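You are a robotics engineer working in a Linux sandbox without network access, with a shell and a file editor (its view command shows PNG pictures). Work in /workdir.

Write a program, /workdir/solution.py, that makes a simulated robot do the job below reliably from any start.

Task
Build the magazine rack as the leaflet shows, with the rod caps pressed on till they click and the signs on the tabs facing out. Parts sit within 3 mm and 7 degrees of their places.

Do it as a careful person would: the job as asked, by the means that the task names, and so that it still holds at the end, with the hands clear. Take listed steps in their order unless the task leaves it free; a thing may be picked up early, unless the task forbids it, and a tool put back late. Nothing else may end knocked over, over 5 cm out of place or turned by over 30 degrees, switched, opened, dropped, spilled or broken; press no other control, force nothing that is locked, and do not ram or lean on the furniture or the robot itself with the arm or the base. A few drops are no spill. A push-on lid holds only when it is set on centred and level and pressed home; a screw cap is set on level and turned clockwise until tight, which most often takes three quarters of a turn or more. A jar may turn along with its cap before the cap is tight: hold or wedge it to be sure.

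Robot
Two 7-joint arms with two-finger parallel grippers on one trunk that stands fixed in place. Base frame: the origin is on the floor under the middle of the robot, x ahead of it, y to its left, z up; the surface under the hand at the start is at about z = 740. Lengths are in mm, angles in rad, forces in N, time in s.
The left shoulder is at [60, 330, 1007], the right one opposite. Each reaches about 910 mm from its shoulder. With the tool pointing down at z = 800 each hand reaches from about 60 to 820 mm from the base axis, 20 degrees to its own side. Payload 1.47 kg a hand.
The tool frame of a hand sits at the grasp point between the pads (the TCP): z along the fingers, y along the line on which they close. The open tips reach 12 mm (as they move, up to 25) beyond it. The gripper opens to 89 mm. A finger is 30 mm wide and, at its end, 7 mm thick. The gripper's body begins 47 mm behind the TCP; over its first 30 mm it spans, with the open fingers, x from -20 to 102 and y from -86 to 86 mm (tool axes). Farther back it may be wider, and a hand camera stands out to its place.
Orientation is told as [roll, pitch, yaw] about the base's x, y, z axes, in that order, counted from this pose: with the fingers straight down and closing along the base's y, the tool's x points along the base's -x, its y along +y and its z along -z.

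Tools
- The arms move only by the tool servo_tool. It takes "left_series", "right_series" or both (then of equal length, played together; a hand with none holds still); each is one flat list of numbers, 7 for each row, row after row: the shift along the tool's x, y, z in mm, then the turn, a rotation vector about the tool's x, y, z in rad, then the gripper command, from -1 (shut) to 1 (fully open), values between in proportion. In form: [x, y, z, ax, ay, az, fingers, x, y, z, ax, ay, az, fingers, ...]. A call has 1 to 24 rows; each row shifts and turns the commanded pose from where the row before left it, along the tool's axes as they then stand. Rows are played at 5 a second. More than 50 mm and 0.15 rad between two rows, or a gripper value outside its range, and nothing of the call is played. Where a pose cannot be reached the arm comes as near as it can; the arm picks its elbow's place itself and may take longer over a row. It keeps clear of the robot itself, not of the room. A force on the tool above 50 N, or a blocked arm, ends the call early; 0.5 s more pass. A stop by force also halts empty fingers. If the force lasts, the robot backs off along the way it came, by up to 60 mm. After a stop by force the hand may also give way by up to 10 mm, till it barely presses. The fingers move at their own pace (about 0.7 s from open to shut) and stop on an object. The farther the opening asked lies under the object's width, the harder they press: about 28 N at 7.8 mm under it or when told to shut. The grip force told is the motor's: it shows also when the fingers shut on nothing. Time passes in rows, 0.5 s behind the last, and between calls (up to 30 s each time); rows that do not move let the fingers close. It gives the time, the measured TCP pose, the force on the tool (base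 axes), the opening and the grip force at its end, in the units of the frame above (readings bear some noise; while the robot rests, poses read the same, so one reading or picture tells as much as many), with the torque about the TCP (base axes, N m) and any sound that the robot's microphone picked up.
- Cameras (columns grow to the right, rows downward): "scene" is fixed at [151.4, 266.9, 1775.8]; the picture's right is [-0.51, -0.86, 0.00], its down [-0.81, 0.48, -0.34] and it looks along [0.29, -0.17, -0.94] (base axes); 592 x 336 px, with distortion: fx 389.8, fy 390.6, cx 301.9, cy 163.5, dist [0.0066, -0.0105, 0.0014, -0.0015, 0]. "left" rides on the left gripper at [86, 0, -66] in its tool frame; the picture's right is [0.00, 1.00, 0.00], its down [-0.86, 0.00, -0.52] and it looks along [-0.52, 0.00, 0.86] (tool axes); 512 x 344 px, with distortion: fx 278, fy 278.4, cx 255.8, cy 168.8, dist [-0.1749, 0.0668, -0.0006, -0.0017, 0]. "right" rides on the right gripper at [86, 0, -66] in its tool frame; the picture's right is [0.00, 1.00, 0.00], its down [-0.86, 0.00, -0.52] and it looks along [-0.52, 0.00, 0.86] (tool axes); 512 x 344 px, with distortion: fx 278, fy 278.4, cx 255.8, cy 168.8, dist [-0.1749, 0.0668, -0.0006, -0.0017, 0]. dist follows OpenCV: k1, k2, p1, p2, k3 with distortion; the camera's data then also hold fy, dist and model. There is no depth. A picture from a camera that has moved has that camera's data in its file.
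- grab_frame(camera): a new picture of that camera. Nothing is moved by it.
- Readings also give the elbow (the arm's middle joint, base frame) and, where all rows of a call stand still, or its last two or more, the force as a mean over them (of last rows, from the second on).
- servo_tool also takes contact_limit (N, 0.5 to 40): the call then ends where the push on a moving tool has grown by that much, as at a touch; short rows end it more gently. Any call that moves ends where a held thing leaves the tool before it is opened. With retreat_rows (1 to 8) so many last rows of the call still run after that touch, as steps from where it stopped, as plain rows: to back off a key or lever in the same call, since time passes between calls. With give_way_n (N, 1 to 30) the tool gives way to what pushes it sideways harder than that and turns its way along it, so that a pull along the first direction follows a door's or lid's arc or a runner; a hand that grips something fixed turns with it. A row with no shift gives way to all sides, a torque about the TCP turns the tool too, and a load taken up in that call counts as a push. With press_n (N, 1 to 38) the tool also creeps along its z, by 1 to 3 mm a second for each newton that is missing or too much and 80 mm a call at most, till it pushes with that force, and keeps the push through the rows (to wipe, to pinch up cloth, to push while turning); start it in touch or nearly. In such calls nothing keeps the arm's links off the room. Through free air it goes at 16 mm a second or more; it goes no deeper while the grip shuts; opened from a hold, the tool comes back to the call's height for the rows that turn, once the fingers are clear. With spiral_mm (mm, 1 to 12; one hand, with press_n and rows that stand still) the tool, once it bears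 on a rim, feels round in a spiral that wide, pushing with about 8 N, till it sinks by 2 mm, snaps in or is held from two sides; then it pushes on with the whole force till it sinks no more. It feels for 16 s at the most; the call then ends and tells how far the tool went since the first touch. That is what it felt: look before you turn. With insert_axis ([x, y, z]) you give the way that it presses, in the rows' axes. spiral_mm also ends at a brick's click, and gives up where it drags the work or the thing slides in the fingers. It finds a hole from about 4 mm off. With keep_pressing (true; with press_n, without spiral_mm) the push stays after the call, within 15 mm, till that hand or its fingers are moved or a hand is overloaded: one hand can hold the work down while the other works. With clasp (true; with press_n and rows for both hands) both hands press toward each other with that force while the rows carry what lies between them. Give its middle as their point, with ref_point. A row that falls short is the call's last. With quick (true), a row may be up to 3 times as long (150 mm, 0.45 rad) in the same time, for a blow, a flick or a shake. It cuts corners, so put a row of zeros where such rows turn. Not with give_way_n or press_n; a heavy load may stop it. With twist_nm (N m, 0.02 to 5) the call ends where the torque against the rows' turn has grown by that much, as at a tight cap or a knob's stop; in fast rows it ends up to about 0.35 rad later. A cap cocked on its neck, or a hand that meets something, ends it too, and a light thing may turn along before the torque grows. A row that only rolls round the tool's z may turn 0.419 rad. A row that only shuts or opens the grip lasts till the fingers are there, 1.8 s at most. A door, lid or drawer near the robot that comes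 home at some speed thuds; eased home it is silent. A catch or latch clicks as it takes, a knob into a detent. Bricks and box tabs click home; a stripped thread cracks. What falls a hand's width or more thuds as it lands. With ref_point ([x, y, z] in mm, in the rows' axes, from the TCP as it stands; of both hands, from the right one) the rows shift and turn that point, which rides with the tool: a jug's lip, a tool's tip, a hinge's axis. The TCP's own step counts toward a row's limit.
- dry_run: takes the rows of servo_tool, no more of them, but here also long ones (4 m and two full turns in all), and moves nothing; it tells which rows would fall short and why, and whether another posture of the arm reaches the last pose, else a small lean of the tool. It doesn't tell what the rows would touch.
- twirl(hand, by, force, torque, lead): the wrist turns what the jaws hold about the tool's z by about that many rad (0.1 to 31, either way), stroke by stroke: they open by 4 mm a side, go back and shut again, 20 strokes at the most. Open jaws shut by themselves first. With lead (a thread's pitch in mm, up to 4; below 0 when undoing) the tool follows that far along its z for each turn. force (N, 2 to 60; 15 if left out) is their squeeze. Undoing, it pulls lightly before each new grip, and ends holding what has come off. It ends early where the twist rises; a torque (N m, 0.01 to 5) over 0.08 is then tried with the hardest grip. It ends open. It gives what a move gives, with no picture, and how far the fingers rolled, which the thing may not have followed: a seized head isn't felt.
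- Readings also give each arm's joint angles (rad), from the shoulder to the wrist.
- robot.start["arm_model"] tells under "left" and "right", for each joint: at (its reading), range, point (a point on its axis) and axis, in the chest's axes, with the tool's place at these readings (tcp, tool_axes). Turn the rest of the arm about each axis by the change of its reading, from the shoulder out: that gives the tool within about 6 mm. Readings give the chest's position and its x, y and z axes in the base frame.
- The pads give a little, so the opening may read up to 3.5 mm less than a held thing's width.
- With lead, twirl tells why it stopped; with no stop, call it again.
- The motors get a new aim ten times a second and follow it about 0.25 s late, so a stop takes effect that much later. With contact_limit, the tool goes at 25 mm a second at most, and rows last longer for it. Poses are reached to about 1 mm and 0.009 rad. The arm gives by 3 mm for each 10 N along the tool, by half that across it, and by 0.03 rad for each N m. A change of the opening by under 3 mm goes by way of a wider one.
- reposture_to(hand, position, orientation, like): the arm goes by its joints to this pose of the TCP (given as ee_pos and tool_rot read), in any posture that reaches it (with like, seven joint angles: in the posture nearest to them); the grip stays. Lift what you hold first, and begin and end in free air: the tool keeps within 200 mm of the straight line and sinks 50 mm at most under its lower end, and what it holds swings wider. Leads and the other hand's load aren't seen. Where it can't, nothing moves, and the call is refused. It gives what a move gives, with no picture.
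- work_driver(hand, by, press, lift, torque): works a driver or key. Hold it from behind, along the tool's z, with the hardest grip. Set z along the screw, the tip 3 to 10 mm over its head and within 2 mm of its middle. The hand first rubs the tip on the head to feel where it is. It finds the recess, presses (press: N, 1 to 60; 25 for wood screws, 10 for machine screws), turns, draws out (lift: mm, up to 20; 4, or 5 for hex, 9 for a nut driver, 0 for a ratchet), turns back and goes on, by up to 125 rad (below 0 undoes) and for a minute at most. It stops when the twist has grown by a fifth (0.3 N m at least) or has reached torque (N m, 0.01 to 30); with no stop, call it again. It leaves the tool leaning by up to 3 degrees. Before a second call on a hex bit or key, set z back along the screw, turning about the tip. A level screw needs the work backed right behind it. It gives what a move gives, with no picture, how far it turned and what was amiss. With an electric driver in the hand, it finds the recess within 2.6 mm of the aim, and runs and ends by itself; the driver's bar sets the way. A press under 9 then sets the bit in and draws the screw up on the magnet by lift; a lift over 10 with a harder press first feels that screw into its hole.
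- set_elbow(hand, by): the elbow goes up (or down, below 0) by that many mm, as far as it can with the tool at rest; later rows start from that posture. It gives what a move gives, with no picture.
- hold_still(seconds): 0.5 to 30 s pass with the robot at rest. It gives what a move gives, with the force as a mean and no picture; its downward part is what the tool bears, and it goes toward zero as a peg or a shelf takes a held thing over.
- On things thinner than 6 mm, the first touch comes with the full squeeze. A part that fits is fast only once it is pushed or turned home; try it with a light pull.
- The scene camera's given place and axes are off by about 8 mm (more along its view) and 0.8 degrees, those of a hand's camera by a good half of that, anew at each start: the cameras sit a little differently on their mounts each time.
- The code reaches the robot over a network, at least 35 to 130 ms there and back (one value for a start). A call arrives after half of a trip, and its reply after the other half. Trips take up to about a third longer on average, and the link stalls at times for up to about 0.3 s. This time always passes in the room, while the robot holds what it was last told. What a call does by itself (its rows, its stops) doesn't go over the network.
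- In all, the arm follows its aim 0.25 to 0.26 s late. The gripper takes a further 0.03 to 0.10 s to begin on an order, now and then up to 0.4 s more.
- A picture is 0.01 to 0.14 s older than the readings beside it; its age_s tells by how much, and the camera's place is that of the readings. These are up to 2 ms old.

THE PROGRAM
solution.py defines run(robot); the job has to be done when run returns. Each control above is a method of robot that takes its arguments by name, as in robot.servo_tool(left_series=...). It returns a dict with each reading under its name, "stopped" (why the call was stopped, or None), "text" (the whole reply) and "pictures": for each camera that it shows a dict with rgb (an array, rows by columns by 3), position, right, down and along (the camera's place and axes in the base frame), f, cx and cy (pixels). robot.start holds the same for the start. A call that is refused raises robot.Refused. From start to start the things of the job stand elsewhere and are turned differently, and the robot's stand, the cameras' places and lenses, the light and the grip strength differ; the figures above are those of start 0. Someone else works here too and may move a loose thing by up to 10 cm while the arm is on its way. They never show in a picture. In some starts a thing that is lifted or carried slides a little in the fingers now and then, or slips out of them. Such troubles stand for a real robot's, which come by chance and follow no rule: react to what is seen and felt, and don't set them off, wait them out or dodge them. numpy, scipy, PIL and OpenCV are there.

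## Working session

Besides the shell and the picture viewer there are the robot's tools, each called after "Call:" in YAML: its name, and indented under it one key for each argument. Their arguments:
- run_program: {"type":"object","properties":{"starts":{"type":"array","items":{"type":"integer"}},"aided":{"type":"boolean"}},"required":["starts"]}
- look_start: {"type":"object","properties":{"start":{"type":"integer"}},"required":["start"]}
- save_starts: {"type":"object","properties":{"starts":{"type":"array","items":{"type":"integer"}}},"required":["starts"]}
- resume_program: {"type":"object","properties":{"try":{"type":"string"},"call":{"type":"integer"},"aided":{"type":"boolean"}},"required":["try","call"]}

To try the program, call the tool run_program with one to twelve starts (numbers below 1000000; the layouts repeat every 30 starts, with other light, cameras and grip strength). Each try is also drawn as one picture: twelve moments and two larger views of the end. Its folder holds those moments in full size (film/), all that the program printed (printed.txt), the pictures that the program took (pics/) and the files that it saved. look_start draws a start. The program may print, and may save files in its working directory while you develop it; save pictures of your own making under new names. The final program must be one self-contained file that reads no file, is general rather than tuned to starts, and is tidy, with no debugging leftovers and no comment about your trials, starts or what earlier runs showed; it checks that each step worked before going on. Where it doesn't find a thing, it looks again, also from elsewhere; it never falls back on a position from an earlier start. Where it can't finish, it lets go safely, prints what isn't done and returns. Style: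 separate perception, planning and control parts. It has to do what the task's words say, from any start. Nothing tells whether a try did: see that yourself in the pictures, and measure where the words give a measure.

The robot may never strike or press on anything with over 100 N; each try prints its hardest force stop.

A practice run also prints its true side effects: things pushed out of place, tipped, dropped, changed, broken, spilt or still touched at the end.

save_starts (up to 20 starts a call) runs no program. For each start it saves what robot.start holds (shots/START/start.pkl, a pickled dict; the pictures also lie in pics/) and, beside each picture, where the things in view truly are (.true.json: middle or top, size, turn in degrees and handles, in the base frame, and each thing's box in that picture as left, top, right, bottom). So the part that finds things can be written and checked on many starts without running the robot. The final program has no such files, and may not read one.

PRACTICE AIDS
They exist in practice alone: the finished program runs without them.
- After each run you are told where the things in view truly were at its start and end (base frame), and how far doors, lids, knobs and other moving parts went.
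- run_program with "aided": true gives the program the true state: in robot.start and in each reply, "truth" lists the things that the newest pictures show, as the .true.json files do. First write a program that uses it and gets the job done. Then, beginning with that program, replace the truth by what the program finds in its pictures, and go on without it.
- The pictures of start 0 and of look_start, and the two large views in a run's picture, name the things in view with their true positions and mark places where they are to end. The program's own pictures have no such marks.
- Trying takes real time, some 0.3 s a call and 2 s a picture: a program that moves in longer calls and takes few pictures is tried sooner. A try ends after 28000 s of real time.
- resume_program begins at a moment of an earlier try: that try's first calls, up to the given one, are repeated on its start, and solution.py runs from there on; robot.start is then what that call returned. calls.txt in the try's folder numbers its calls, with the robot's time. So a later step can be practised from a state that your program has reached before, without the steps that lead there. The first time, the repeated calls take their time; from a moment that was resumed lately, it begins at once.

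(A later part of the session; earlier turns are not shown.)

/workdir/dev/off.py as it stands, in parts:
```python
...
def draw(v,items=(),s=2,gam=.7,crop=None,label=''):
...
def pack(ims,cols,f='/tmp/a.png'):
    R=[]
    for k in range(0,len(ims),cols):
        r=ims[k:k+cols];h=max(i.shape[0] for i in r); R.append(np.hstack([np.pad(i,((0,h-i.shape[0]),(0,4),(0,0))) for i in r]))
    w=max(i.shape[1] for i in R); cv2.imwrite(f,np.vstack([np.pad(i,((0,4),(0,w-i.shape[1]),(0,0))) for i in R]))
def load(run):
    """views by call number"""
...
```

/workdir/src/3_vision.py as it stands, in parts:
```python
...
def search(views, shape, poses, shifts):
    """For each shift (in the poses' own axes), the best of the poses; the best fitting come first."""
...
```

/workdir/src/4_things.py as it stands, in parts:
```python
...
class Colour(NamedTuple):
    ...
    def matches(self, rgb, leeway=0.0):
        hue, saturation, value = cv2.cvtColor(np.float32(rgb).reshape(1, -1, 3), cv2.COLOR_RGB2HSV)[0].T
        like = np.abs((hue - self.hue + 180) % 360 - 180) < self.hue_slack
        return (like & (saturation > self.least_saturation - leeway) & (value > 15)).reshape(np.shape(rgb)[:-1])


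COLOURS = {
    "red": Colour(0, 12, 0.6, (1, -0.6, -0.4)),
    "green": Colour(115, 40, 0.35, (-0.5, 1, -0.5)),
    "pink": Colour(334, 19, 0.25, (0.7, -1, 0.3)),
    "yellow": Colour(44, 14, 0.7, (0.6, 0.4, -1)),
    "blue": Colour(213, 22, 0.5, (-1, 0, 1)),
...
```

```bash
cd /workdir && tail -30 runs/018_start4/notes.txt; echo; tail -50 runs/018_start10/notes.txt
```

```text
[287] held [ 0.01  1.3   1.77 -1.39  0.    0.31] 0.68
[291] False [ 0.74  2.09  0.82 -0.15  0.06  0.26] [-0.6, 0.6, -0.2] [0.9, 0.4, 0.7] [-0.91 -0.36 -1.53] 
[292] None [ 0.74  1.39  0.92 -0.15  0.06  0.26] [0.8, 1.7, 1.1] [0.5, -2.7, 0.2] [-0.71  1.24 -1.63] snap
[293] eased [ 1.42  0.79  1.62 -0.15  0.23  0.07] [-2.1, 2.0, -0.4] [0.2, -3.2, -0.4] [-0.51  0.24 -0.53] snap
[298] base [-0.45  0.02 -0.13] 0.78
[298]   leans [(-2, -0.1, 0.94), (-1, -0.2, 0.97), (0, -0.1, 0.89), (1, 0.4, 0.89), (2, -0.2, 0.95)]
[301] sounds snap
[301] ===== true
[306] base [-0.45  0.22  0.02] 0.82
[306]   leans [(-2, 0.3, 0.9), (-1, 0.1, 0.86), (0, -0.1, 1.0), (1, 0.4, 0.99), (2, -0.2, 0.9)]
[306]   rod -1 [-0.5   0.47  0.18] 1.0 [-0.37 -0.01  0.  ] 0.88
[306]   rod 1 [-0.5   0.47 -0.1 ] 1.0 [ 0.54  0.43 -0.02] 1.0
[306] ===== prep
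[310] ===== green tab
[312] cand [ 355.43 -280.8   748.22    0.02   -0.02   90.69] 1.0
[314] close green tab [-109.43 -290.92  -20.5     0.02    0.     89.41] 0.83
[318] grip 0 32.2 [-0.55  0.61  0.9   0.11  0.26 -0.1 ]
[321] held [ 0.46  1.96 -1.43 -1.02  0.69 -0.16] 0.92
[321] base [-0.04  0.11  0.1 ] 0.87
[325] peck 0.0 True [-13.77  -0.42   1.62] [0.4, -0.1, -0.3]
[327] peck 0.4 True [-13.17  -0.28   1.63] [-0.8, 0.0, -0.1]
[329] peck 0.6 True [-13.01  -0.25   1.83] [-0.3, 0.5, 1.1]
[331] peck 0.8 True [-13.41   0.15   1.53] [-0.6, -0.5, -0.7]
[333] peck 1.1 False [-13.27   1.42  -3.77] [-0.8, 0.0, 0.5]
[334] wall True -0.55 [0.1, 0.2, 0.8]
[336] level [-0.41  1.63 -5.56  0.15 -0.09  0.13] [0.2, 1.1, -0.8] [0.07, 0.04, -0.02]
[339] tab [-0.74 -0.   -0.5   0.97  1.61 -0.12] 0.61
[341] pressed True [-1.9  -0.4   0.12  0.29 -0.12  0.18] [ 1.88 -0.4   0.31] [0.8, 0.1, -0.4]
[342] ===== pink tab
[347] Not done: pink tab, since no pink tab is to be seen

[205] close rod [ 119.99 -350.49   -2.06    0.31    0.      0.01] 0.83
[209] grip 0 21.7 [-0.7  -0.55  1.14  0.03  0.11  0.13]
[212] held [ 0.53 -0.56  0.6  -0.27  0.    0.41] 0.71
[216] rod False [ 0.5  -1.9   0.44  0.32 -0.11 -0.26] [0.1, -0.5, 0.1] [-0.04, 0.07, 0.16]
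[218] base [-0.4  -0.    0.04] 0.68
[218]   leans [(-2, 11.5, 0.91), (-1, 0.6, 0.99), (0, 9.0, 0.81), (1, 8.9, 0.85), (2, 0.2, 0.94)]
[227] base [-0.4  -0.3  -0.02] 0.78
[227]   leans [(-2, -0.4, 0.93), (-1, 0.2, 0.99), (0, 8.7, 0.81), (1, 8.4, 0.84), (2, -0.4, 0.93)]
[236] base [-0.35 -0.01 -0.18] 0.7
[236]   leans [(-2, -0.2, 0.91), (-1, 0.3, 0.99), (0, -0.1, 0.9), (1, 8.5, 0.81), (2, -0.2, 0.93)]
[245] base [-0.49 -0.01 -0.14] 0.7
[245]   leans [(-2, -0.3, 1.0), (-1, 0.2, 0.99), (0, -0.2, 0.93), (1, -0.1, 0.75), (2, -0.4, 0.93)]
[248] ===== far rod
[252] base [-0.3   0.38 -0.  ] 0.97
[254] close rod [  50.11 -350.24   -2.35    0.33    0.     -0.02] 0.84
[258] grip 0 21.6 [ 0.3  -0.34 -0.14  0.03  0.36 -0.1 ]
[261] held [-0.19 -0.71  0.98 -0.17  0.    0.37] 0.76
[265] rod True [  1.13 -23.07  -0.19   0.05   0.1    0.41] [-1.6, -1.3, 1.8] [0.05, 0.04, 0.1]
[267] held [-0.11 -0.17  0.06  0.34 -0.    0.27] 0.77
[271] rod False [-0.92 -1.94 -0.84 -0.07 -0.26  0.11] [1.6, -0.9, 1.1] [0.03, -0.04, -0.04]
[273] base [-0.43  0.01 -0.08] 0.71
[273]   leans [(-2, 12.0, 0.81), (-1, 0.5, 0.97), (0, 0.6, 0.88), (1, 0.7, 0.79), (2, 0.3, 0.94)]
[282] base [-0.44  0.01 -0.16] 0.7
[282]   leans [(-2, 3.5, 0.96), (-1, 0.2, 0.97), (0, 0.3, 0.88), (1, 0.4, 0.79), (2, -0.2, 0.93)]
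[291] base [-0.58  0.01 -0.34] 0.7
[291]   leans [(-2, 1.5, 0.94), (-1, 0.2, 0.97), (0, 0.3, 0.86), (1, 0.5, 0.81), (2, 0.1, 0.93)]
[294] ===== near cap
[297] cand [ 489.85 -170.73  760.1     0.89   -0.03    0.39] 1.0
[297] cand [ 489.83 -251.62  759.91    0.25   -0.03    0.1 ] 1.0
[297] cand [ 396.04 -120.69  759.85    0.2    -0.02   -3.37] 0.26
[299] close rod cap [ -25.1  -230.7    -8.69    0.88    0.      0.01] 1.0
[303] grip 0 29.0 [0.51 0.06 1.23 0.05 0.12 0.15]
[306] grip 1 21.9 [ 0.58 -0.14  0.21  0.05  0.12  0.15]
[310] base [-0.37  0.31 -0.07] 1.0
[310] head [-0.39 -7.95 -0.58  0.   -0.   -0.06] 1.0
[317] held [ 0.17  1.04  1.08 -0.75 -0.   -0.31] 0.84
[321] True [-1.17  9.84 -1.49  0.42 -0.11  0.17] [-0.6, 1.3, -0.4] [0.1, -1.0, -0.4] [-0.31 -3.98 -0.06] 
[322] None [-0.37  8.54 -0.29  0.42 -0.11  0.17] [0.7, 0.8, 0.1] [-0.3, -0.8, -0.4] [-0.41 -2.11  0.09] 
[323] None [-0.19  8.24 -0.39  0.42 -0.22  0.3 ] [1.7, 2.8, 2.7] [-1.6, -2.4, 0.2] [-0.51 -1.69 -0.19] 
[324] None [-0.13  6.6  -0.05  0.3  -0.22  0.18] [2.9, 1.4, 2.3] [-0.8, -2.0, -0.4] [-0.38  0.79 -0.21] 
[325] None [ 0.03  5.7  -0.05  0.3  -0.11  0.17] [0.8, 0.8, 0.9] [-0.5, -0.1, 0.3] [-0.95  2.21  0.31] 
[326] None [ 0.21  4.    0.35  0.3  -0.22  0.3 ] [0.5, 5.1, 4.0] [-0.3, -5.1, -0.3] [-0.5   1.91  0.11] snap
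[327] eased [ 0.47  0.26  0.18 -0.1  -0.22 -0.1 ] [-1.5, -4.0, 3.7] [-0.1, 3.1, -0.8] [-0.91 -1.66  0.16] snap
[332] base [ -0.51 -58.85   0.05] 0.72
[332]   leans [(-2, 15.1, 0.11), (-1, 0.7, 0.5), (0, 17.1, 0.97), (1, 17.3, 0.94), (2, 17.0, 0.95)]
[341] base [-0.02 12.5  -0.2 ] 0.64
[341]   leans [(-2, 1.9, 0.16), (-1, -3.7, 0.5), (0, 4.7, 0.74), (1, -0.3, 0.71), (2, 3.4, 0.45)]
[350] base [-0.17  3.22 -0.07] 0.84
[350]   leans [(-2, 3.6, 0.17), (-1, -8.6, 0.49), (0, 1.6, 0.81), (1, 1.6, 0.78), (2, -4.0, 0.55)]
[351] Not done: near cap, since the left hand did not get through: stopped in row 6 (left hand): the force on the tool passed its limit at 50 N (the readings are from after the stop); the commanded pose is now the measured one
```

```bash
cd /workdir && cat > /tmp/t1.py <<'E'
exec(open('dev/off.py').read())
log,V=load('018_start4')
ks=[k for k in V if k>=311]
print(ks)
pack([draw(V[k],s=1.5,gam=1,label=k) for k in (312,344,347)],2)
v=V[344]
hsv=cv2.cvtColor(v.rgb,cv2.COLOR_RGB2HSV)
for n,c in COLOURS.items(): print(n,[int(c.matches(v.rgb,l).sum()) for l in (0,.1,.2)])
E
python3 /tmp/t1.py; sed -n '343,349p' runs/018_start4/trace.txt
```

```text
[312, 314, 321, 339, 345, 347]
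343 servo  t493.3 l n4 [319.7, 71.4, 972.9] [  0.  -13.   -0.2] F[-0.9, -0.3, 0.2] T[-0.01, 0.04, 0.01] g0.0 e1293
344 servo  t496.0 l n11 [330.0, -240.5, 939.7] [0.1 7.1 0.1] F[0.4, 0.6, 0.7] T[0.01, 0.03, -0.01] g88.7 e1209
345 grab_ {'camera': 'left'}
346 servo  t497.9 l n6 [327.6, -207.1, 1003.8] [  0.3   9.2 -24.8] F[0.2, 0.5, 0.3] T[0.0, 0.01, 0.03] g88.7 e1224
347 grab_ {'camera': 'left'}Traceback (most recent call last):
  File "/tmp/t1.py", line 5, in <module>
    pack([draw(V[k],s=1.5,gam=1,label=k) for k in (312,344,347)],2)
               ~^^^
KeyError: 344
```

View /tmp/a.png

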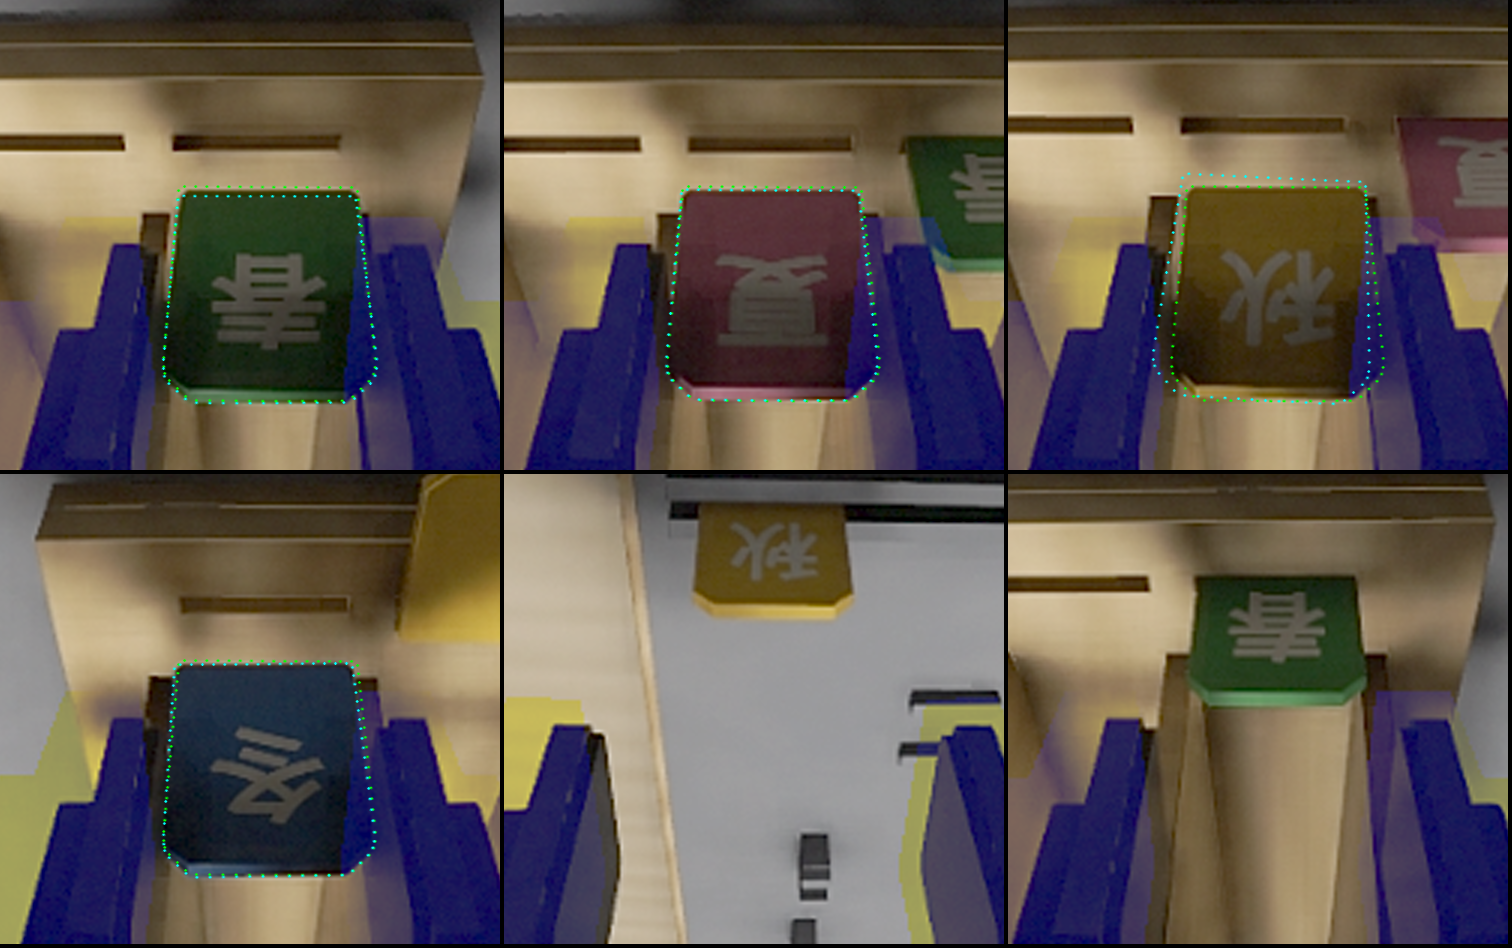

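```bash
cd /workdir && cat > /tmp/t1.py <<'E'
exec(open('dev/off.py').read())
log,V=load('018_start4')
pack([draw(V[k],s=1.5,gam=1,label=k) for k in (312,339,345,347)],2)
v=V[345]
hsv=cv2.cvtColor(v.rgb,cv2.COLOR_RGB2HSV)
for n,c in COLOURS.items(): print(n,[int(c.matches(v.rgb,l).sum()) for l in (0,.1,.2)])
E
python3 /tmp/t1.py
```

```text
red [50, 207, 380]
green [0, 0, 73]
pink [93, 93, 93]
yellow [3340, 7883, 14938]
blue [283, 356, 413]
```

View /tmp/a.png

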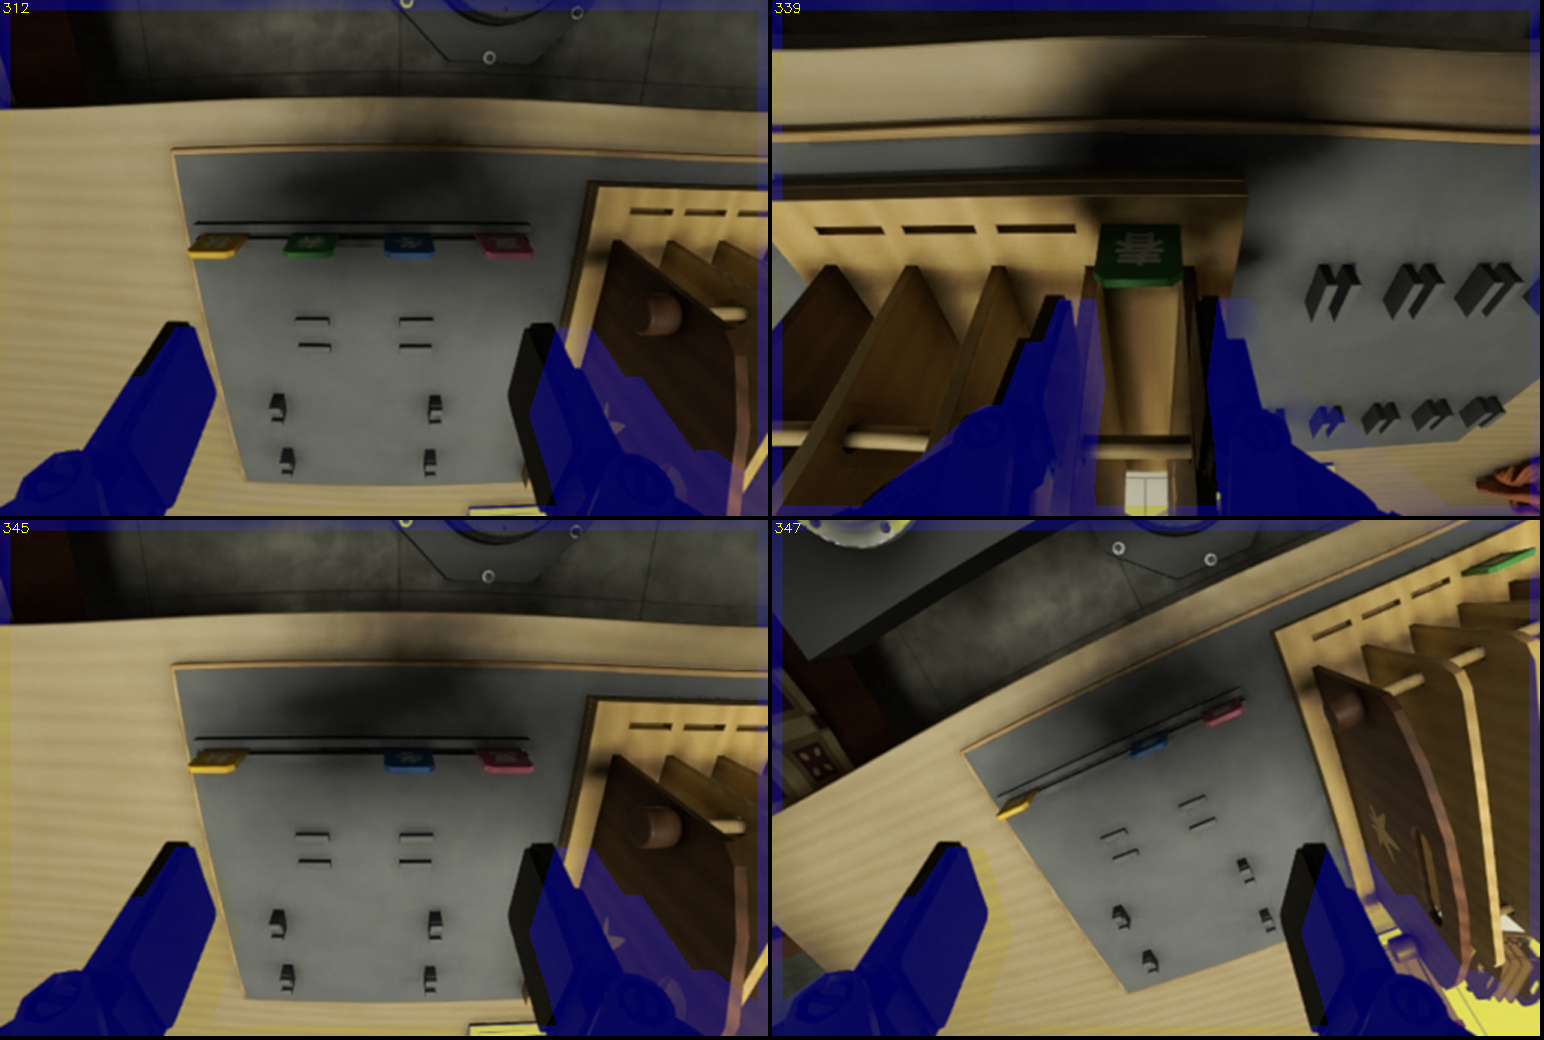

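```bash
cd /workdir && ls shots | tr '\n' ' '; ls shots/3 shots/3/pics; python3 - <<'E'
import json,glob
f=sorted(glob.glob('shots/3/pics/*right*.true.json'))[0]
print(open(f).read()[:1800])
E
```

```text
0 1 10 11 12 13 14 15 16 17 18 19 2 20 21 22 23 24 25 26 27 28 29 3 4 5 6 7 8 9 shots/3:
pics
start.pkl

shots/3/pics:
000_left.json
000_left.png
000_left.true.json
000_right.json
000_right.png
000_right.true.json
000_scene.json
000_scene.png
000_scene.true.json
{"time_s": 0.0, "things": [{"name": "end board", "centre": [465.0, 367.0, 829.0], "size": [6.0, 250.0, 160.0], "yaw": -90.0, "tilt": 0, "foot_top_z": [749.0, 909.0]}, {"name": "divider", "centre": [465.0, 415.0, 811.0], "size": [6.0, 250.0, 125.0], "yaw": -90.0, "tilt": 0, "foot_top_z": [749.0, 874.0]}, {"name": "divider", "centre": [465.0, 319.0, 811.0], "size": [6.0, 250.0, 125.0], "yaw": -90.0, "tilt": 0, "foot_top_z": [749.0, 874.0]}, {"name": "divider", "centre": [465.0, 223.0, 811.0], "size": [6.0, 250.0, 125.0], "yaw": -90.0, "tilt": 0, "foot_top_z": [749.0, 874.0], "box": [502, 180, 518, 204]}, {"name": "end board", "centre": [465.0, 271.0, 829.0], "size": [6.0, 250.0, 160.0], "yaw": -90.0, "tilt": 0, "foot_top_z": [749.0, 909.0]}, {"name": "tie rod", "centre": [516.0, -205.0, 767.0], "size": [22.0, 22.0, 210.0], "yaw": 0.0, "tilt": 90, "foot_top_z": [754.0, 780.0], "box": [201, 155, 347, 171]}, {"name": "tie rod", "centre": [586.0, -205.0, 767.0], "size": [22.0, 22.0, 210.0], "yaw": 0.0, "tilt": 90, "foot_top_z": [754.0, 780.0], "box": [206, 194, 340, 208]}, {"name": "season tab", "centre": [355.0, -231.0, 769.0], "size": [32.0, 4.0, 40.0], "yaw": -90.0, "tilt": 0, "foot_top_z": [749.0, 789.0], "box": [242, 41, 271, 49]}, {"name": "season tab", "centre": [355.0, -105.0, 769.0], "size": [32.0, 4.0, 40.0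], "yaw": -90.0, "tilt": 0, "foot_top_z": [749.0, 789.0], "box": [344, 43, 379, 52]}, {"name": "season tab", "centre": [355.0, -294.0, 769.0], "size": [32.0, 4.0, 40.0], "yaw": -90.0, "tilt": 0, "foot_top_z": [749.0, 789.0], "box": [186, 42, 218, 50]}, {"name": "season tab", "centre": [355.0, -168.0, 769.0], "size": [32.0, 4.0, 40.0], "yaw": -90.0, "tilt": 0, "foot_top_z": [749.0, 789.0], "box": [294, 42, 327, 49]}, {"name": "rod cap", "centre": [440.0, -159.0, 76
```

```bash
cd /workdir && cat > /tmp/t2.py <<'E'
import json,glob,cv2,numpy as np
np.set_printoptions(precision=2,suppress=True,linewidth=200)
rows={}
tiles=[]
for s in range(30):
  for cam in('right','left','scene'):
    T=json.load(open(f'shots/{s}/pics/000_{cam}.true.json'))['things']; im=cv2.imread(f'shots/{s}/pics/000_{cam}.png')[...,::-1].astype(np.float32)
    hsv=cv2.cvtColor(im,cv2.COLOR_RGB2HSV)
    tabs=sorted([t for t in T if t['name']=='season tab'],key=lambda t:-t['centre'][1])
    items=list(zip(('pink','blue','green','yellow'),tabs))+[('red',t) for t in T if t['name']=='rod cap'] if len(tabs)==4 else []
    for n,t in items:
        if 'box' not in t or cam=='scene': continue
        l,u,r,b=t['box']
        if l<2 or u<2 or r>509 or b>341: continue
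        p=hsv[u:b+1,l:r+1].reshape(-1,3); 
        if len(p)<20: continue
        q=p[p[:,1]>=np.percentile(p[:,1],75)]
        h=np.degrees(np.angle(np.exp(1j*np.radians(q[:,0])).mean()))%360
        rows.setdefault(n,[]).append((s,round(h),round(float(np.median(q[:,1])),2),round(float(np.median(q[:,2])))))
for n,r in rows.items(): print(n,r)
E
python3 /tmp/t2.py; cat > /tmp/t3.py <<'E'
exec(open('/workdir/dev/off.py').read())
log,V=load('018_start4')
v=V[345]; hsv=cv2.cvtColor(v.rgb,cv2.COLOR_RGB2HSV)
print(hsv[152:170,336].round(2)); print(v.rgb[220:225,250])
E
python3 /tmp/t3.py
```

```text
pink [(0, 340, 0.46, 70), (0, 357, 0.51, 56), (2, 347, 0.4, 86), (2, 350, 0.45, 54), (3, 345, 0.41, 86), (4, 356, 0.39, 70), (4, 360, 0.4, 78), (5, 334, 0.38, 101), (5, 338, 0.37, 94), (7, 334, 0.37, 75), (8, 342, 0.3, 136), (8, 350, 0.36, 92), (9, 347, 0.4, 80), (9, 352, 0.45, 59), (10, 340, 0.43, 71), (10, 339, 0.39, 101), (11, 343, 0.36, 116), (11, 352, 0.35, 97), (12, 339, 0.39, 88), (13, 338, 0.35, 94), (13, 337, 0.45, 56), (15, 347, 0.36, 128), (15, 354, 0.45, 63), (16, 338, 0.31, 132), (18, 339, 0.34, 162), (19, 355, 0.44, 72), (20, 344, 0.36, 115), (20, 336, 0.38, 56), (24, 329, 0.36, 81), (26, 360, 0.39, 70), (27, 347, 0.49, 50), (29, 219, 0.32, 104)]
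blue [(0, 216, 0.74, 45), (2, 215, 0.6, 55), (3, 212, 0.53, 101), (4, 212, 0.51, 72), (4, 210, 0.53, 101), (5, 214, 0.6, 109), (5, 216, 0.62, 82), (7, 215, 0.66, 76), (8, 212, 0.48, 105), (8, 211, 0.55, 128), (9, 212, 0.54, 70), (9, 214, 0.57, 71), (10, 216, 0.67, 47), (10, 219, 0.6, 66), (11, 211, 0.5, 104), (11, 211, 0.55, 125), (12, 216, 0.61, 54), (13, 214, 0.58, 82), (15, 214, 0.57, 80), (16, 212, 0.56, 119), (20, 213, 0.62, 50), (20, 215, 0.68, 37), (24, 214, 0.64, 64), (27, 217, 0.73, 34), (29, 213, 0.7, 82)]
green [(0, 131, 0.59, 30), (2, 119, 0.5, 32), (3, 124, 0.42, 78), (4, 109, 0.47, 41), (5, 134, 0.48, 74), (7, 133, 0.54, 33), (8, 125, 0.42, 77), (9, 118, 0.44, 50), (10, 126, 0.57, 38), (11, 123, 0.4, 110), (12, 131, 0.45, 32), (13, 130, 0.44, 53), (15, 121, 0.43, 54), (16, 131, 0.43, 60), (20, 125, 0.49, 29), (24, 132, 0.46, 58), (27, 121, 0.58, 26)]
yellow [(0, 43, 0.77, 52), (2, 40, 0.78, 54), (3, 41, 0.7, 80), (4, 39, 0.77, 51), (5, 44, 0.65, 82), (7, 45, 0.62, 57), (8, 40, 0.58, 104), (9, 40, 0.74, 58), (10, 41, 0.75, 60), (11, 43, 0.66, 122), (12, 42, 0.63, 59), (13, 42, 0.7, 53), (15, 42, 0.67, 79), (16, 44, 0.62, 118), (20, 44, 0.67, 58), (24, 43, 0.62, 121), (27, 41, 0.83, 46)]
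red [(0, 4, 0.77, 94), (0, 5, 0.78, 88), (0, 5, 0.86, 61), (2, 5, 0.79, 124), (2, 5, 0.8, 111), (2, 5, 0.81, 105), (3, 5, 0.77, 167), (3, 6, 0.8, 121), (4, 6, 0.81, 154), (4, 6, 0.84, 130), (4, 6, 0.81, 126), (5, 4, 0.76, 123), (5, 5, 0.78, 72), (5, 3, 0.76, 81), (5, 3, 0.81, 39), (6, 6, 0.83, 143), (6, 6, 0.84, 85), (7, 4, 0.77, 71), (7, 4, 0.78, 71), (8, 5, 0.79, 135), (8, 5, 0.79, 82), (8, 5, 0.8, 117), (8, 5, 0.83, 46), (9, 5, 0.8, 149), (9, 5, 0.82, 104), (9, 5, 0.81, 99), (9, 4, 0.83, 58), (10, 4, 0.77, 125), (10, 5, 0.78, 126), (10, 4, 0.76, 117), (11, 5, 0.79, 149), (11, 5, 0.81, 85), (11, 5, 0.76, 165), (11, 5, 0.76, 86), (12, 4, 0.77, 99), (12, 4, 0.79, 77), (12, 5, 0.81, 104), (13, 5, 0.79, 108), (13, 5, 0.83, 61), (13, 3, 0.8, 96), (14, 6, 0.82, 138), (14, 6, 0.83, 79), (14, 6, 0.84, 100), (15, 5, 0.8, 80), (15, 6, 0.84, 68), (15, 5, 0.84, 48), (16, 5, 0.77, 103), (16, 5, 0.79, 86), (17, 6, 0.84, 116), (17, 7, 0.84, 88), (18, 5, 0.82, 124), (18, 5, 0.82, 78), (18, 4, 0.78, 101), (19, 5, 0.81, 126), (19, 5, 0.83, 62), (19, 5, 0.82, 124), (20, 6, 0.82, 64), (20, 6, 0.81, 75), (20, 4, 0.8, 51), (20, 4, 0.81, 43), (21, 6, 0.83, 108), (21, 7, 0.85, 71), (22, 3, 0.74, 182), (22, 4, 0.77, 122), (22, 4, 0.77, 176), (23, 5, 0.83, 140), (23, 6, 0.83, 134), (24, 4, 0.76, 87), (24, 4, 0.78, 86), (25, 4, 0.77, 169), (25, 4, 0.8, 128), (26, 6, 0.8, 156), (26, 6, 0.81, 107), (26, 6, 0.81, 126), (27, 5, 0.79, 130), (27, 5, 0.8, 124), (28, 5, 0.82, 152), (28, 6, 0.82, 150), (29, 4, 0.79, 160), (29, 5, 0.8, 95), (29, 2, 0.7, 110), (29, 2, 0.72, 46)]
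[[  0.     0.39  18.  ]
 [  0.     0.58  19.  ]
 [  0.     0.48  23.  ]
 [ 18.     0.36  28.  ]
 [ 37.5    0.24  33.  ]
 [ 37.5    0.23  35.  ]
 [ 37.5    0.22  37.  ]
 [ 33.33   0.24  38.  ]
 [ 16.36   0.28  40.  ]
 [  4.62   0.37  35.  ]
 [356.84   0.58  33.  ]
 [355.2    0.66  38.  ]
 [353.33   0.57  63.  ]
 [352.5    0.48 101.  ]
 [353.45   0.49 113.  ]
 [354.12   0.46 111.  ]
 [356.76   0.37  99.  ]
 [  6.     0.27  75.  ]]
[[114. 116. 107.]
 [114. 116. 107.]
 [114. 116. 107.]
 [115. 117. 108.]
 [115. 117. 108.]]
```

```bash
cd /workdir && tail -32 runs/018_start20/notes.txt; sed -n '455,472p' runs/018_start20/trace.txt; cat runs/018_start20/printed.txt | tail; ls runs/018_start20/film
```

```text
[411] ===== true
[416] base [0.09 0.02 0.08] 0.84
[416]   leans [(-2, -0.1, 0.92), (-1, -0.2, 0.97), (0, -0.2, 0.99), (1, -0.5, 0.99), (2, -0.6, 0.88)]
[416]   rod -1 [ 0.17 -0.35 -0.08] 1.0 [ 0.21 -0.35 -0.25] 1.0
[416]   rod 1 [ 0.14 -0.71  0.12] 0.96 [ 0.73 -0.8   0.03] 1.0
[416] ===== prep
[419] ===== green tab
[421] cand [ 406.03 -130.42  748.29   -0.42   -0.     91.47] 0.93
[421] cand [ 306.68 -104.1   748.52   -0.     -0.01  100.01] 0.0
[421] cand [316.53 -45.24 748.52  -0.    -0.01 100.01] 0.0
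[421] cand [316.69 -14.2  748.53   0.    -0.01  80.01] 0.0
[423] close green tab [-107.74 -291.35  -20.44   -0.42   -0.     90.18] 0.63
[427] grip 0 32.0 [-0.25 -0.3  -0.57 -0.12  0.02 -0.06]
[430] held [-0.48 -1.15 -0.19  0.54  0.15  0.43] 0.87
[430] base [ 0.97 -0.55 -0.01] 0.94
[434] peck 0.0 True [-14.03  -1.01  -0.8 ] [0.6, -0.3, 1.1]
[436] peck 0.2 True [-14.13  -0.61  -0.9 ] [0.2, -0.1, 0.2]
[438] peck 0.4 True [-12.94   0.27  -0.95] [1.2, -0.4, 0.3]
[440] peck 0.7 True [-12.65   1.68  -0.95] [0.7, -0.1, 0.1]
[442] peck 0.4 True [-13.25   0.77  -0.95] [0.0, -0.3, 0.7]
[444] peck 0.0 True [-13.53   0.1   -1.02] [0.3, 0.2, 1.9]
[446] peck -1.9 True [-12.82  -0.99  -1.02] [-0.4, -0.5, 1.1]
[448] peck -2.2 False [-12.94  -2.13  -4.45] [-0.3, -0.4, -0.6]
[449] wall False -2.0 [0.6, 2.4, 1.9]
[451] level [-0.28 -1.47 -5.45 -0.   -0.41  0.17] [-0.2, 3.1, 1.3] [0.13, -0.04, 0.04]
[454] tab [-1.24  0.21 -0.52  0.49  1.57  0.66] 0.52
[456] pressed True [ 0.93  1.42 -0.06  0.04 -0.18  0.16] [-0.92  1.42 -0.15] [0.0, 0.5, -0.3]
[457] ===== pink tab
[460] cand [406.05  -4.07 748.38   0.07  -0.01  89.52] 1.0
[462] close pink tab [-109.34 -165.    -20.34    0.07   -0.     90.46] 0.98
[466] grip 0 31.9 [-0.77  1.41 -0.25 -0.11 -0.3   0.22]
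[468] Not done: pink tab, since the right hand did not get through: stopped in row 12 (right hand): the held thing left the tool; the commanded pose is now the measured one
455 servo  t699.9 r n4 [370.2, 223.6, 832.7] [ -0.2 -12.9  -0.2] F[-0.4, -0.2, 0.0] T[0.01, 0.01, 0.03] g0.0 e1206
456 servo {'contact_limit': 5} t703.5 r n14 [369.0, 224.4, 821.4] [  0.  -13.2  -0.2] F[0.0, 0.5, -0.3] T[-0.02, 0.02, 0.01] g0.0 e1202 stopped in row 14 (right hand): the force on the tool changed by as much as was asked; the commanded pose now lies on the row's line, as far along as the tool got
457 servo  t704.6 r n2 [368.7, 223.6, 846.4] [  0.  -13.2  -0.3] F[0.2, 0.1, 0.3] T[-0.03, 0.04, 0.01] g0.0 e1212
458 servo  t706.0 r n4 [370.3, 222.3, 973.6] [  0.2 -12.7  -0.2] F[0.4, -0.6, -0.9] T[-0.01, -0.02, 0.01] g0.0 e1236
459 servo  t708.8 r n11 [378.2, -91.7, 939.2] [0.1 7.1 0. ] F[0.2, -0.2, 0.3] T[0.0, 0.0, 0.03] g88.9 e1304
460 grab_ {'camera': 'right'}
461 servo  t711.4 r n9 [396.6, -4.7, 855.2] [ -0.2 -12.7  -0.6] F[-0.3, 0.4, 0.0] T[-0.01, -0.05, 0.01] g48.1 e1295
462 grab_ {'camera': 'right'}
463 servo  t712.4 r n1 [396.1, -4.3, 839.4] [ -0.1 -12.7   0.4] F[0.9, 0.7, 0.1] T[0.02, 0.04, -0.02] g48.1 e1292
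464 servo  t713.2 r n1 [396.2, -4.4, 827.9] [  0.1 -13.1   0.3] F[0.8, 0.1, 0.5] T[-0.03, 0.0, -0.01] g48.1 e1289
465 servo {'contact_limit': 5} t715.2 r n7 [397.7, -3.7, 800.5] [  0.2 -13.2   0.2] F[0.2, 0.0, 0.5] T[-0.02, 0.03, 0.03] g48.1 e1280
466 servo  t716.5 r n2 [397.7, -3.7, 800.6] [  0.2 -13.2   0.2] F[-0.2, -0.5, -0.9] T[-0.03, -0.01, -0.01] g31.9 e1280
467 servo  t717.7 r n3 [397.4, -4.4, 824.6] [  0.2 -13.2   0.2] F[0.4, -0.6, 0.5] T[0.01, -0.01, -0.01] g31.9 e1290
468 servo  t720.6 r n19 [376.4, 139.1, 971.7] [  0.2 -13.    0.5] F[-1.3, 1.2, -0.6] T[-0.05, -0.2, -0.01] g0.0 e1277 heard: thud stopped in row 12 (right hand): the held thing left the tool; the commanded pose is now the measured one
Not done: pink tab, since the right hand did not get through: stopped in row 12 (right hand): the held thing left the tool; the commanded pose is now the measured one
00_0s.png
01_38s.png
02_61s.png
03_99s.png
04_123s.png
05_175s.png
06_221s.png
07_308s.png
08_383s.png
09_528s.png
10_622s.png
11_721s.png
```

View /workdir/runs/018_start20/film.png

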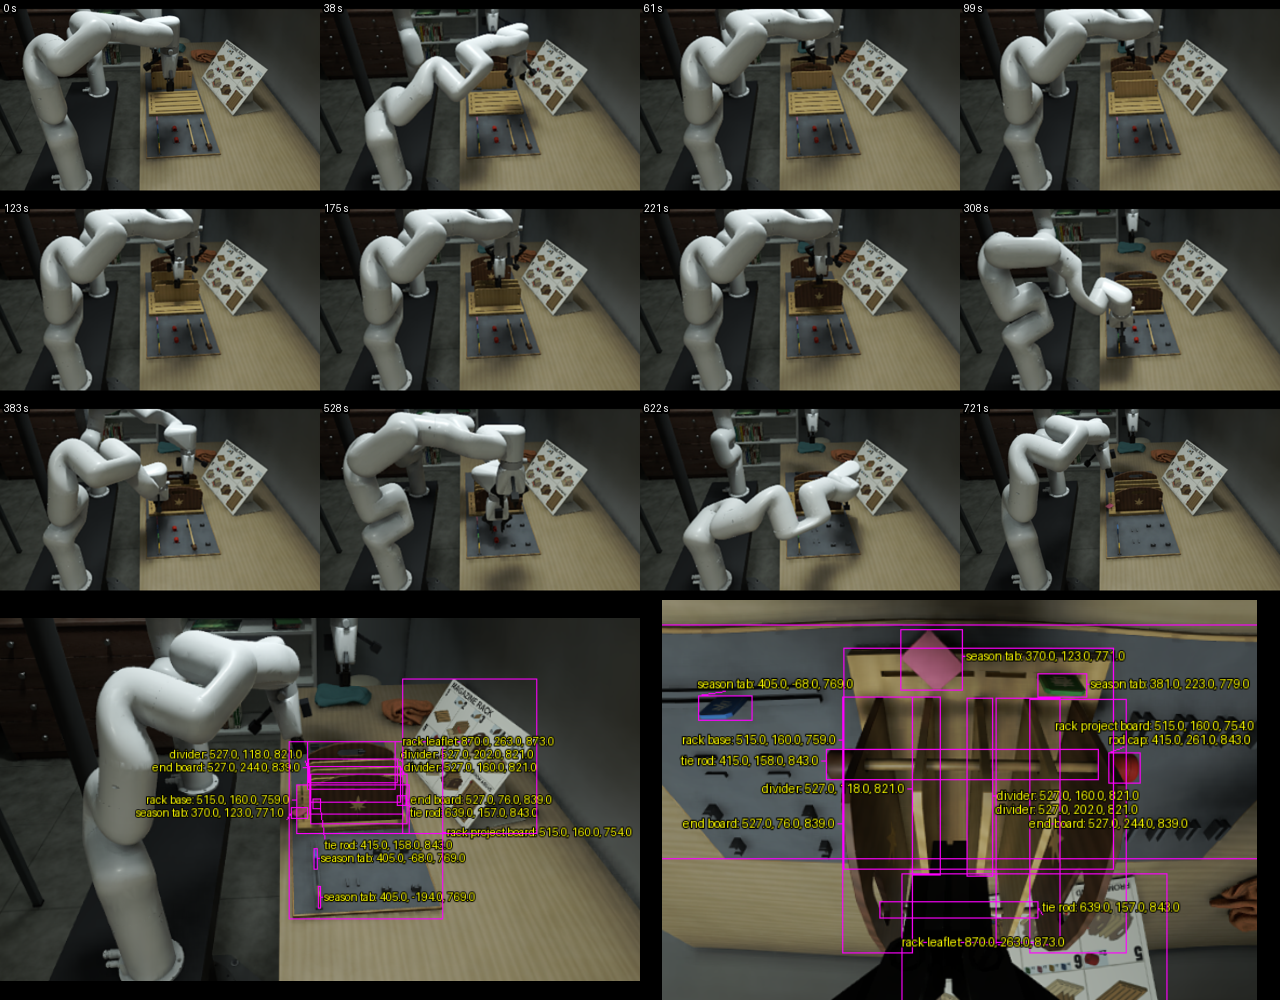

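```bash
cd /workdir && ls runs; python3 - <<'E'
import glob,re,os
for f in sorted(glob.glob('runs/*/notes.txt')):
    step='';n=0;big=[]
    for l in open(f):
        if '=====' in l: step=l.split('=====')[1].strip()
        m=re.search(r'held \[([^\]]*)\] ([\d.]+)',l)
        if m:
            v=[float(x) for x in m.group(1).split()]; n+=1
            if max(map(abs,v[:3]))>2.6 or max(map(abs,v[3:]))>2 or float(m.group(2))<0.55: big.append((step,v,m.group(2)))
    print(f,n,*big,sep='\n   ' if big else ' ')
E
grep -l "left the tool" runs/*/trace.txt runs/*/calls.txt runs/*/printed.txt 2>/dev/null; grep -c thud runs/*/trace.txt
```

```text
002_start1
004_start25
005_start2
005_start3
006_start3
007_start3
008_start3
009_start3
010_start3
011_start3
012_start3
013_start3
014_start3
015_start3
016_start3
017_start3
017_start31
018_start1
018_start10
018_start20
018_start4
runs/008_start3/notes.txt 1
runs/009_start3/notes.txt 1
runs/010_start3/notes.txt 1
runs/011_start3/notes.txt 7
runs/012_start3/notes.txt 7
runs/013_start3/notes.txt 1
runs/014_start3/notes.txt 1
runs/015_start3/notes.txt
   6
   ('green tab', [0.13, -1.45, 0.7, -3.52, -0.56, 0.86], '0.8571428571428571')
runs/016_start3/notes.txt
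   4
   ('green tab', [-0.25, -0.0, -1.36, 3.46, 0.03, 0.79], '0.6')
runs/017_start3/notes.txt
   14
   ('green tab', [1.49, -0.11, 0.11, 0.58, -0.52, 1.23], '0.44')
   ('yellow tab', [-0.69, 4.12, 1.21, 2.51, 2.19, -0.1], '0.43')
   ('yellow tab', [-0.19, 2.47, -2.68, 18.52, 2.53, 0.67], '0.31')
runs/017_start31/notes.txt 0
runs/018_start1/notes.txt
   10
   ('divider 1', [-0.46, 0.19, 2.81, -0.42, -0.11, -0.02], '0.74')
runs/018_start10/notes.txt
   10
   ('end board 1', [2.81, -0.02, -0.1, 0.09, 0.14, 0.02], '0.79')
runs/018_start20/notes.txt
   12
   ('divider 3', [-1.65, 0.24, -5.1, -0.74, 0.77, 0.05], '0.83')
   ('end board 1', [0.79, 0.04, -6.53, 0.06, -0.33, 0.04], '0.78')
   ('near cap', [0.55, 0.78, 1.35, -1.25, -0.01, -0.49], '0.53')
runs/018_start4/notes.txt
   10
   ('near cap', [0.03, 1.16, 1.36, -1.48, -0.01, -0.39], '0.48')
runs/014_start3/trace.txt
runs/018_start20/trace.txt
runs/014_start3/printed.txt
runs/018_start20/printed.txt
runs/008_start3/trace.txt:0
runs/009_start3/trace.txt:0
runs/010_start3/trace.txt:0
runs/011_start3/trace.txt:0
runs/012_start3/trace.txt:0
runs/013_start3/trace.txt:0
runs/014_start3/trace.txt:0
runs/015_start3/trace.txt:0
runs/016_start3/trace.txt:0
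runs/017_start3/trace.txt:0
runs/017_start31/trace.txt:0
runs/018_start1/trace.txt:0
runs/018_start10/trace.txt:0
runs/018_start20/trace.txt:1
runs/018_start4/trace.txt:0
```

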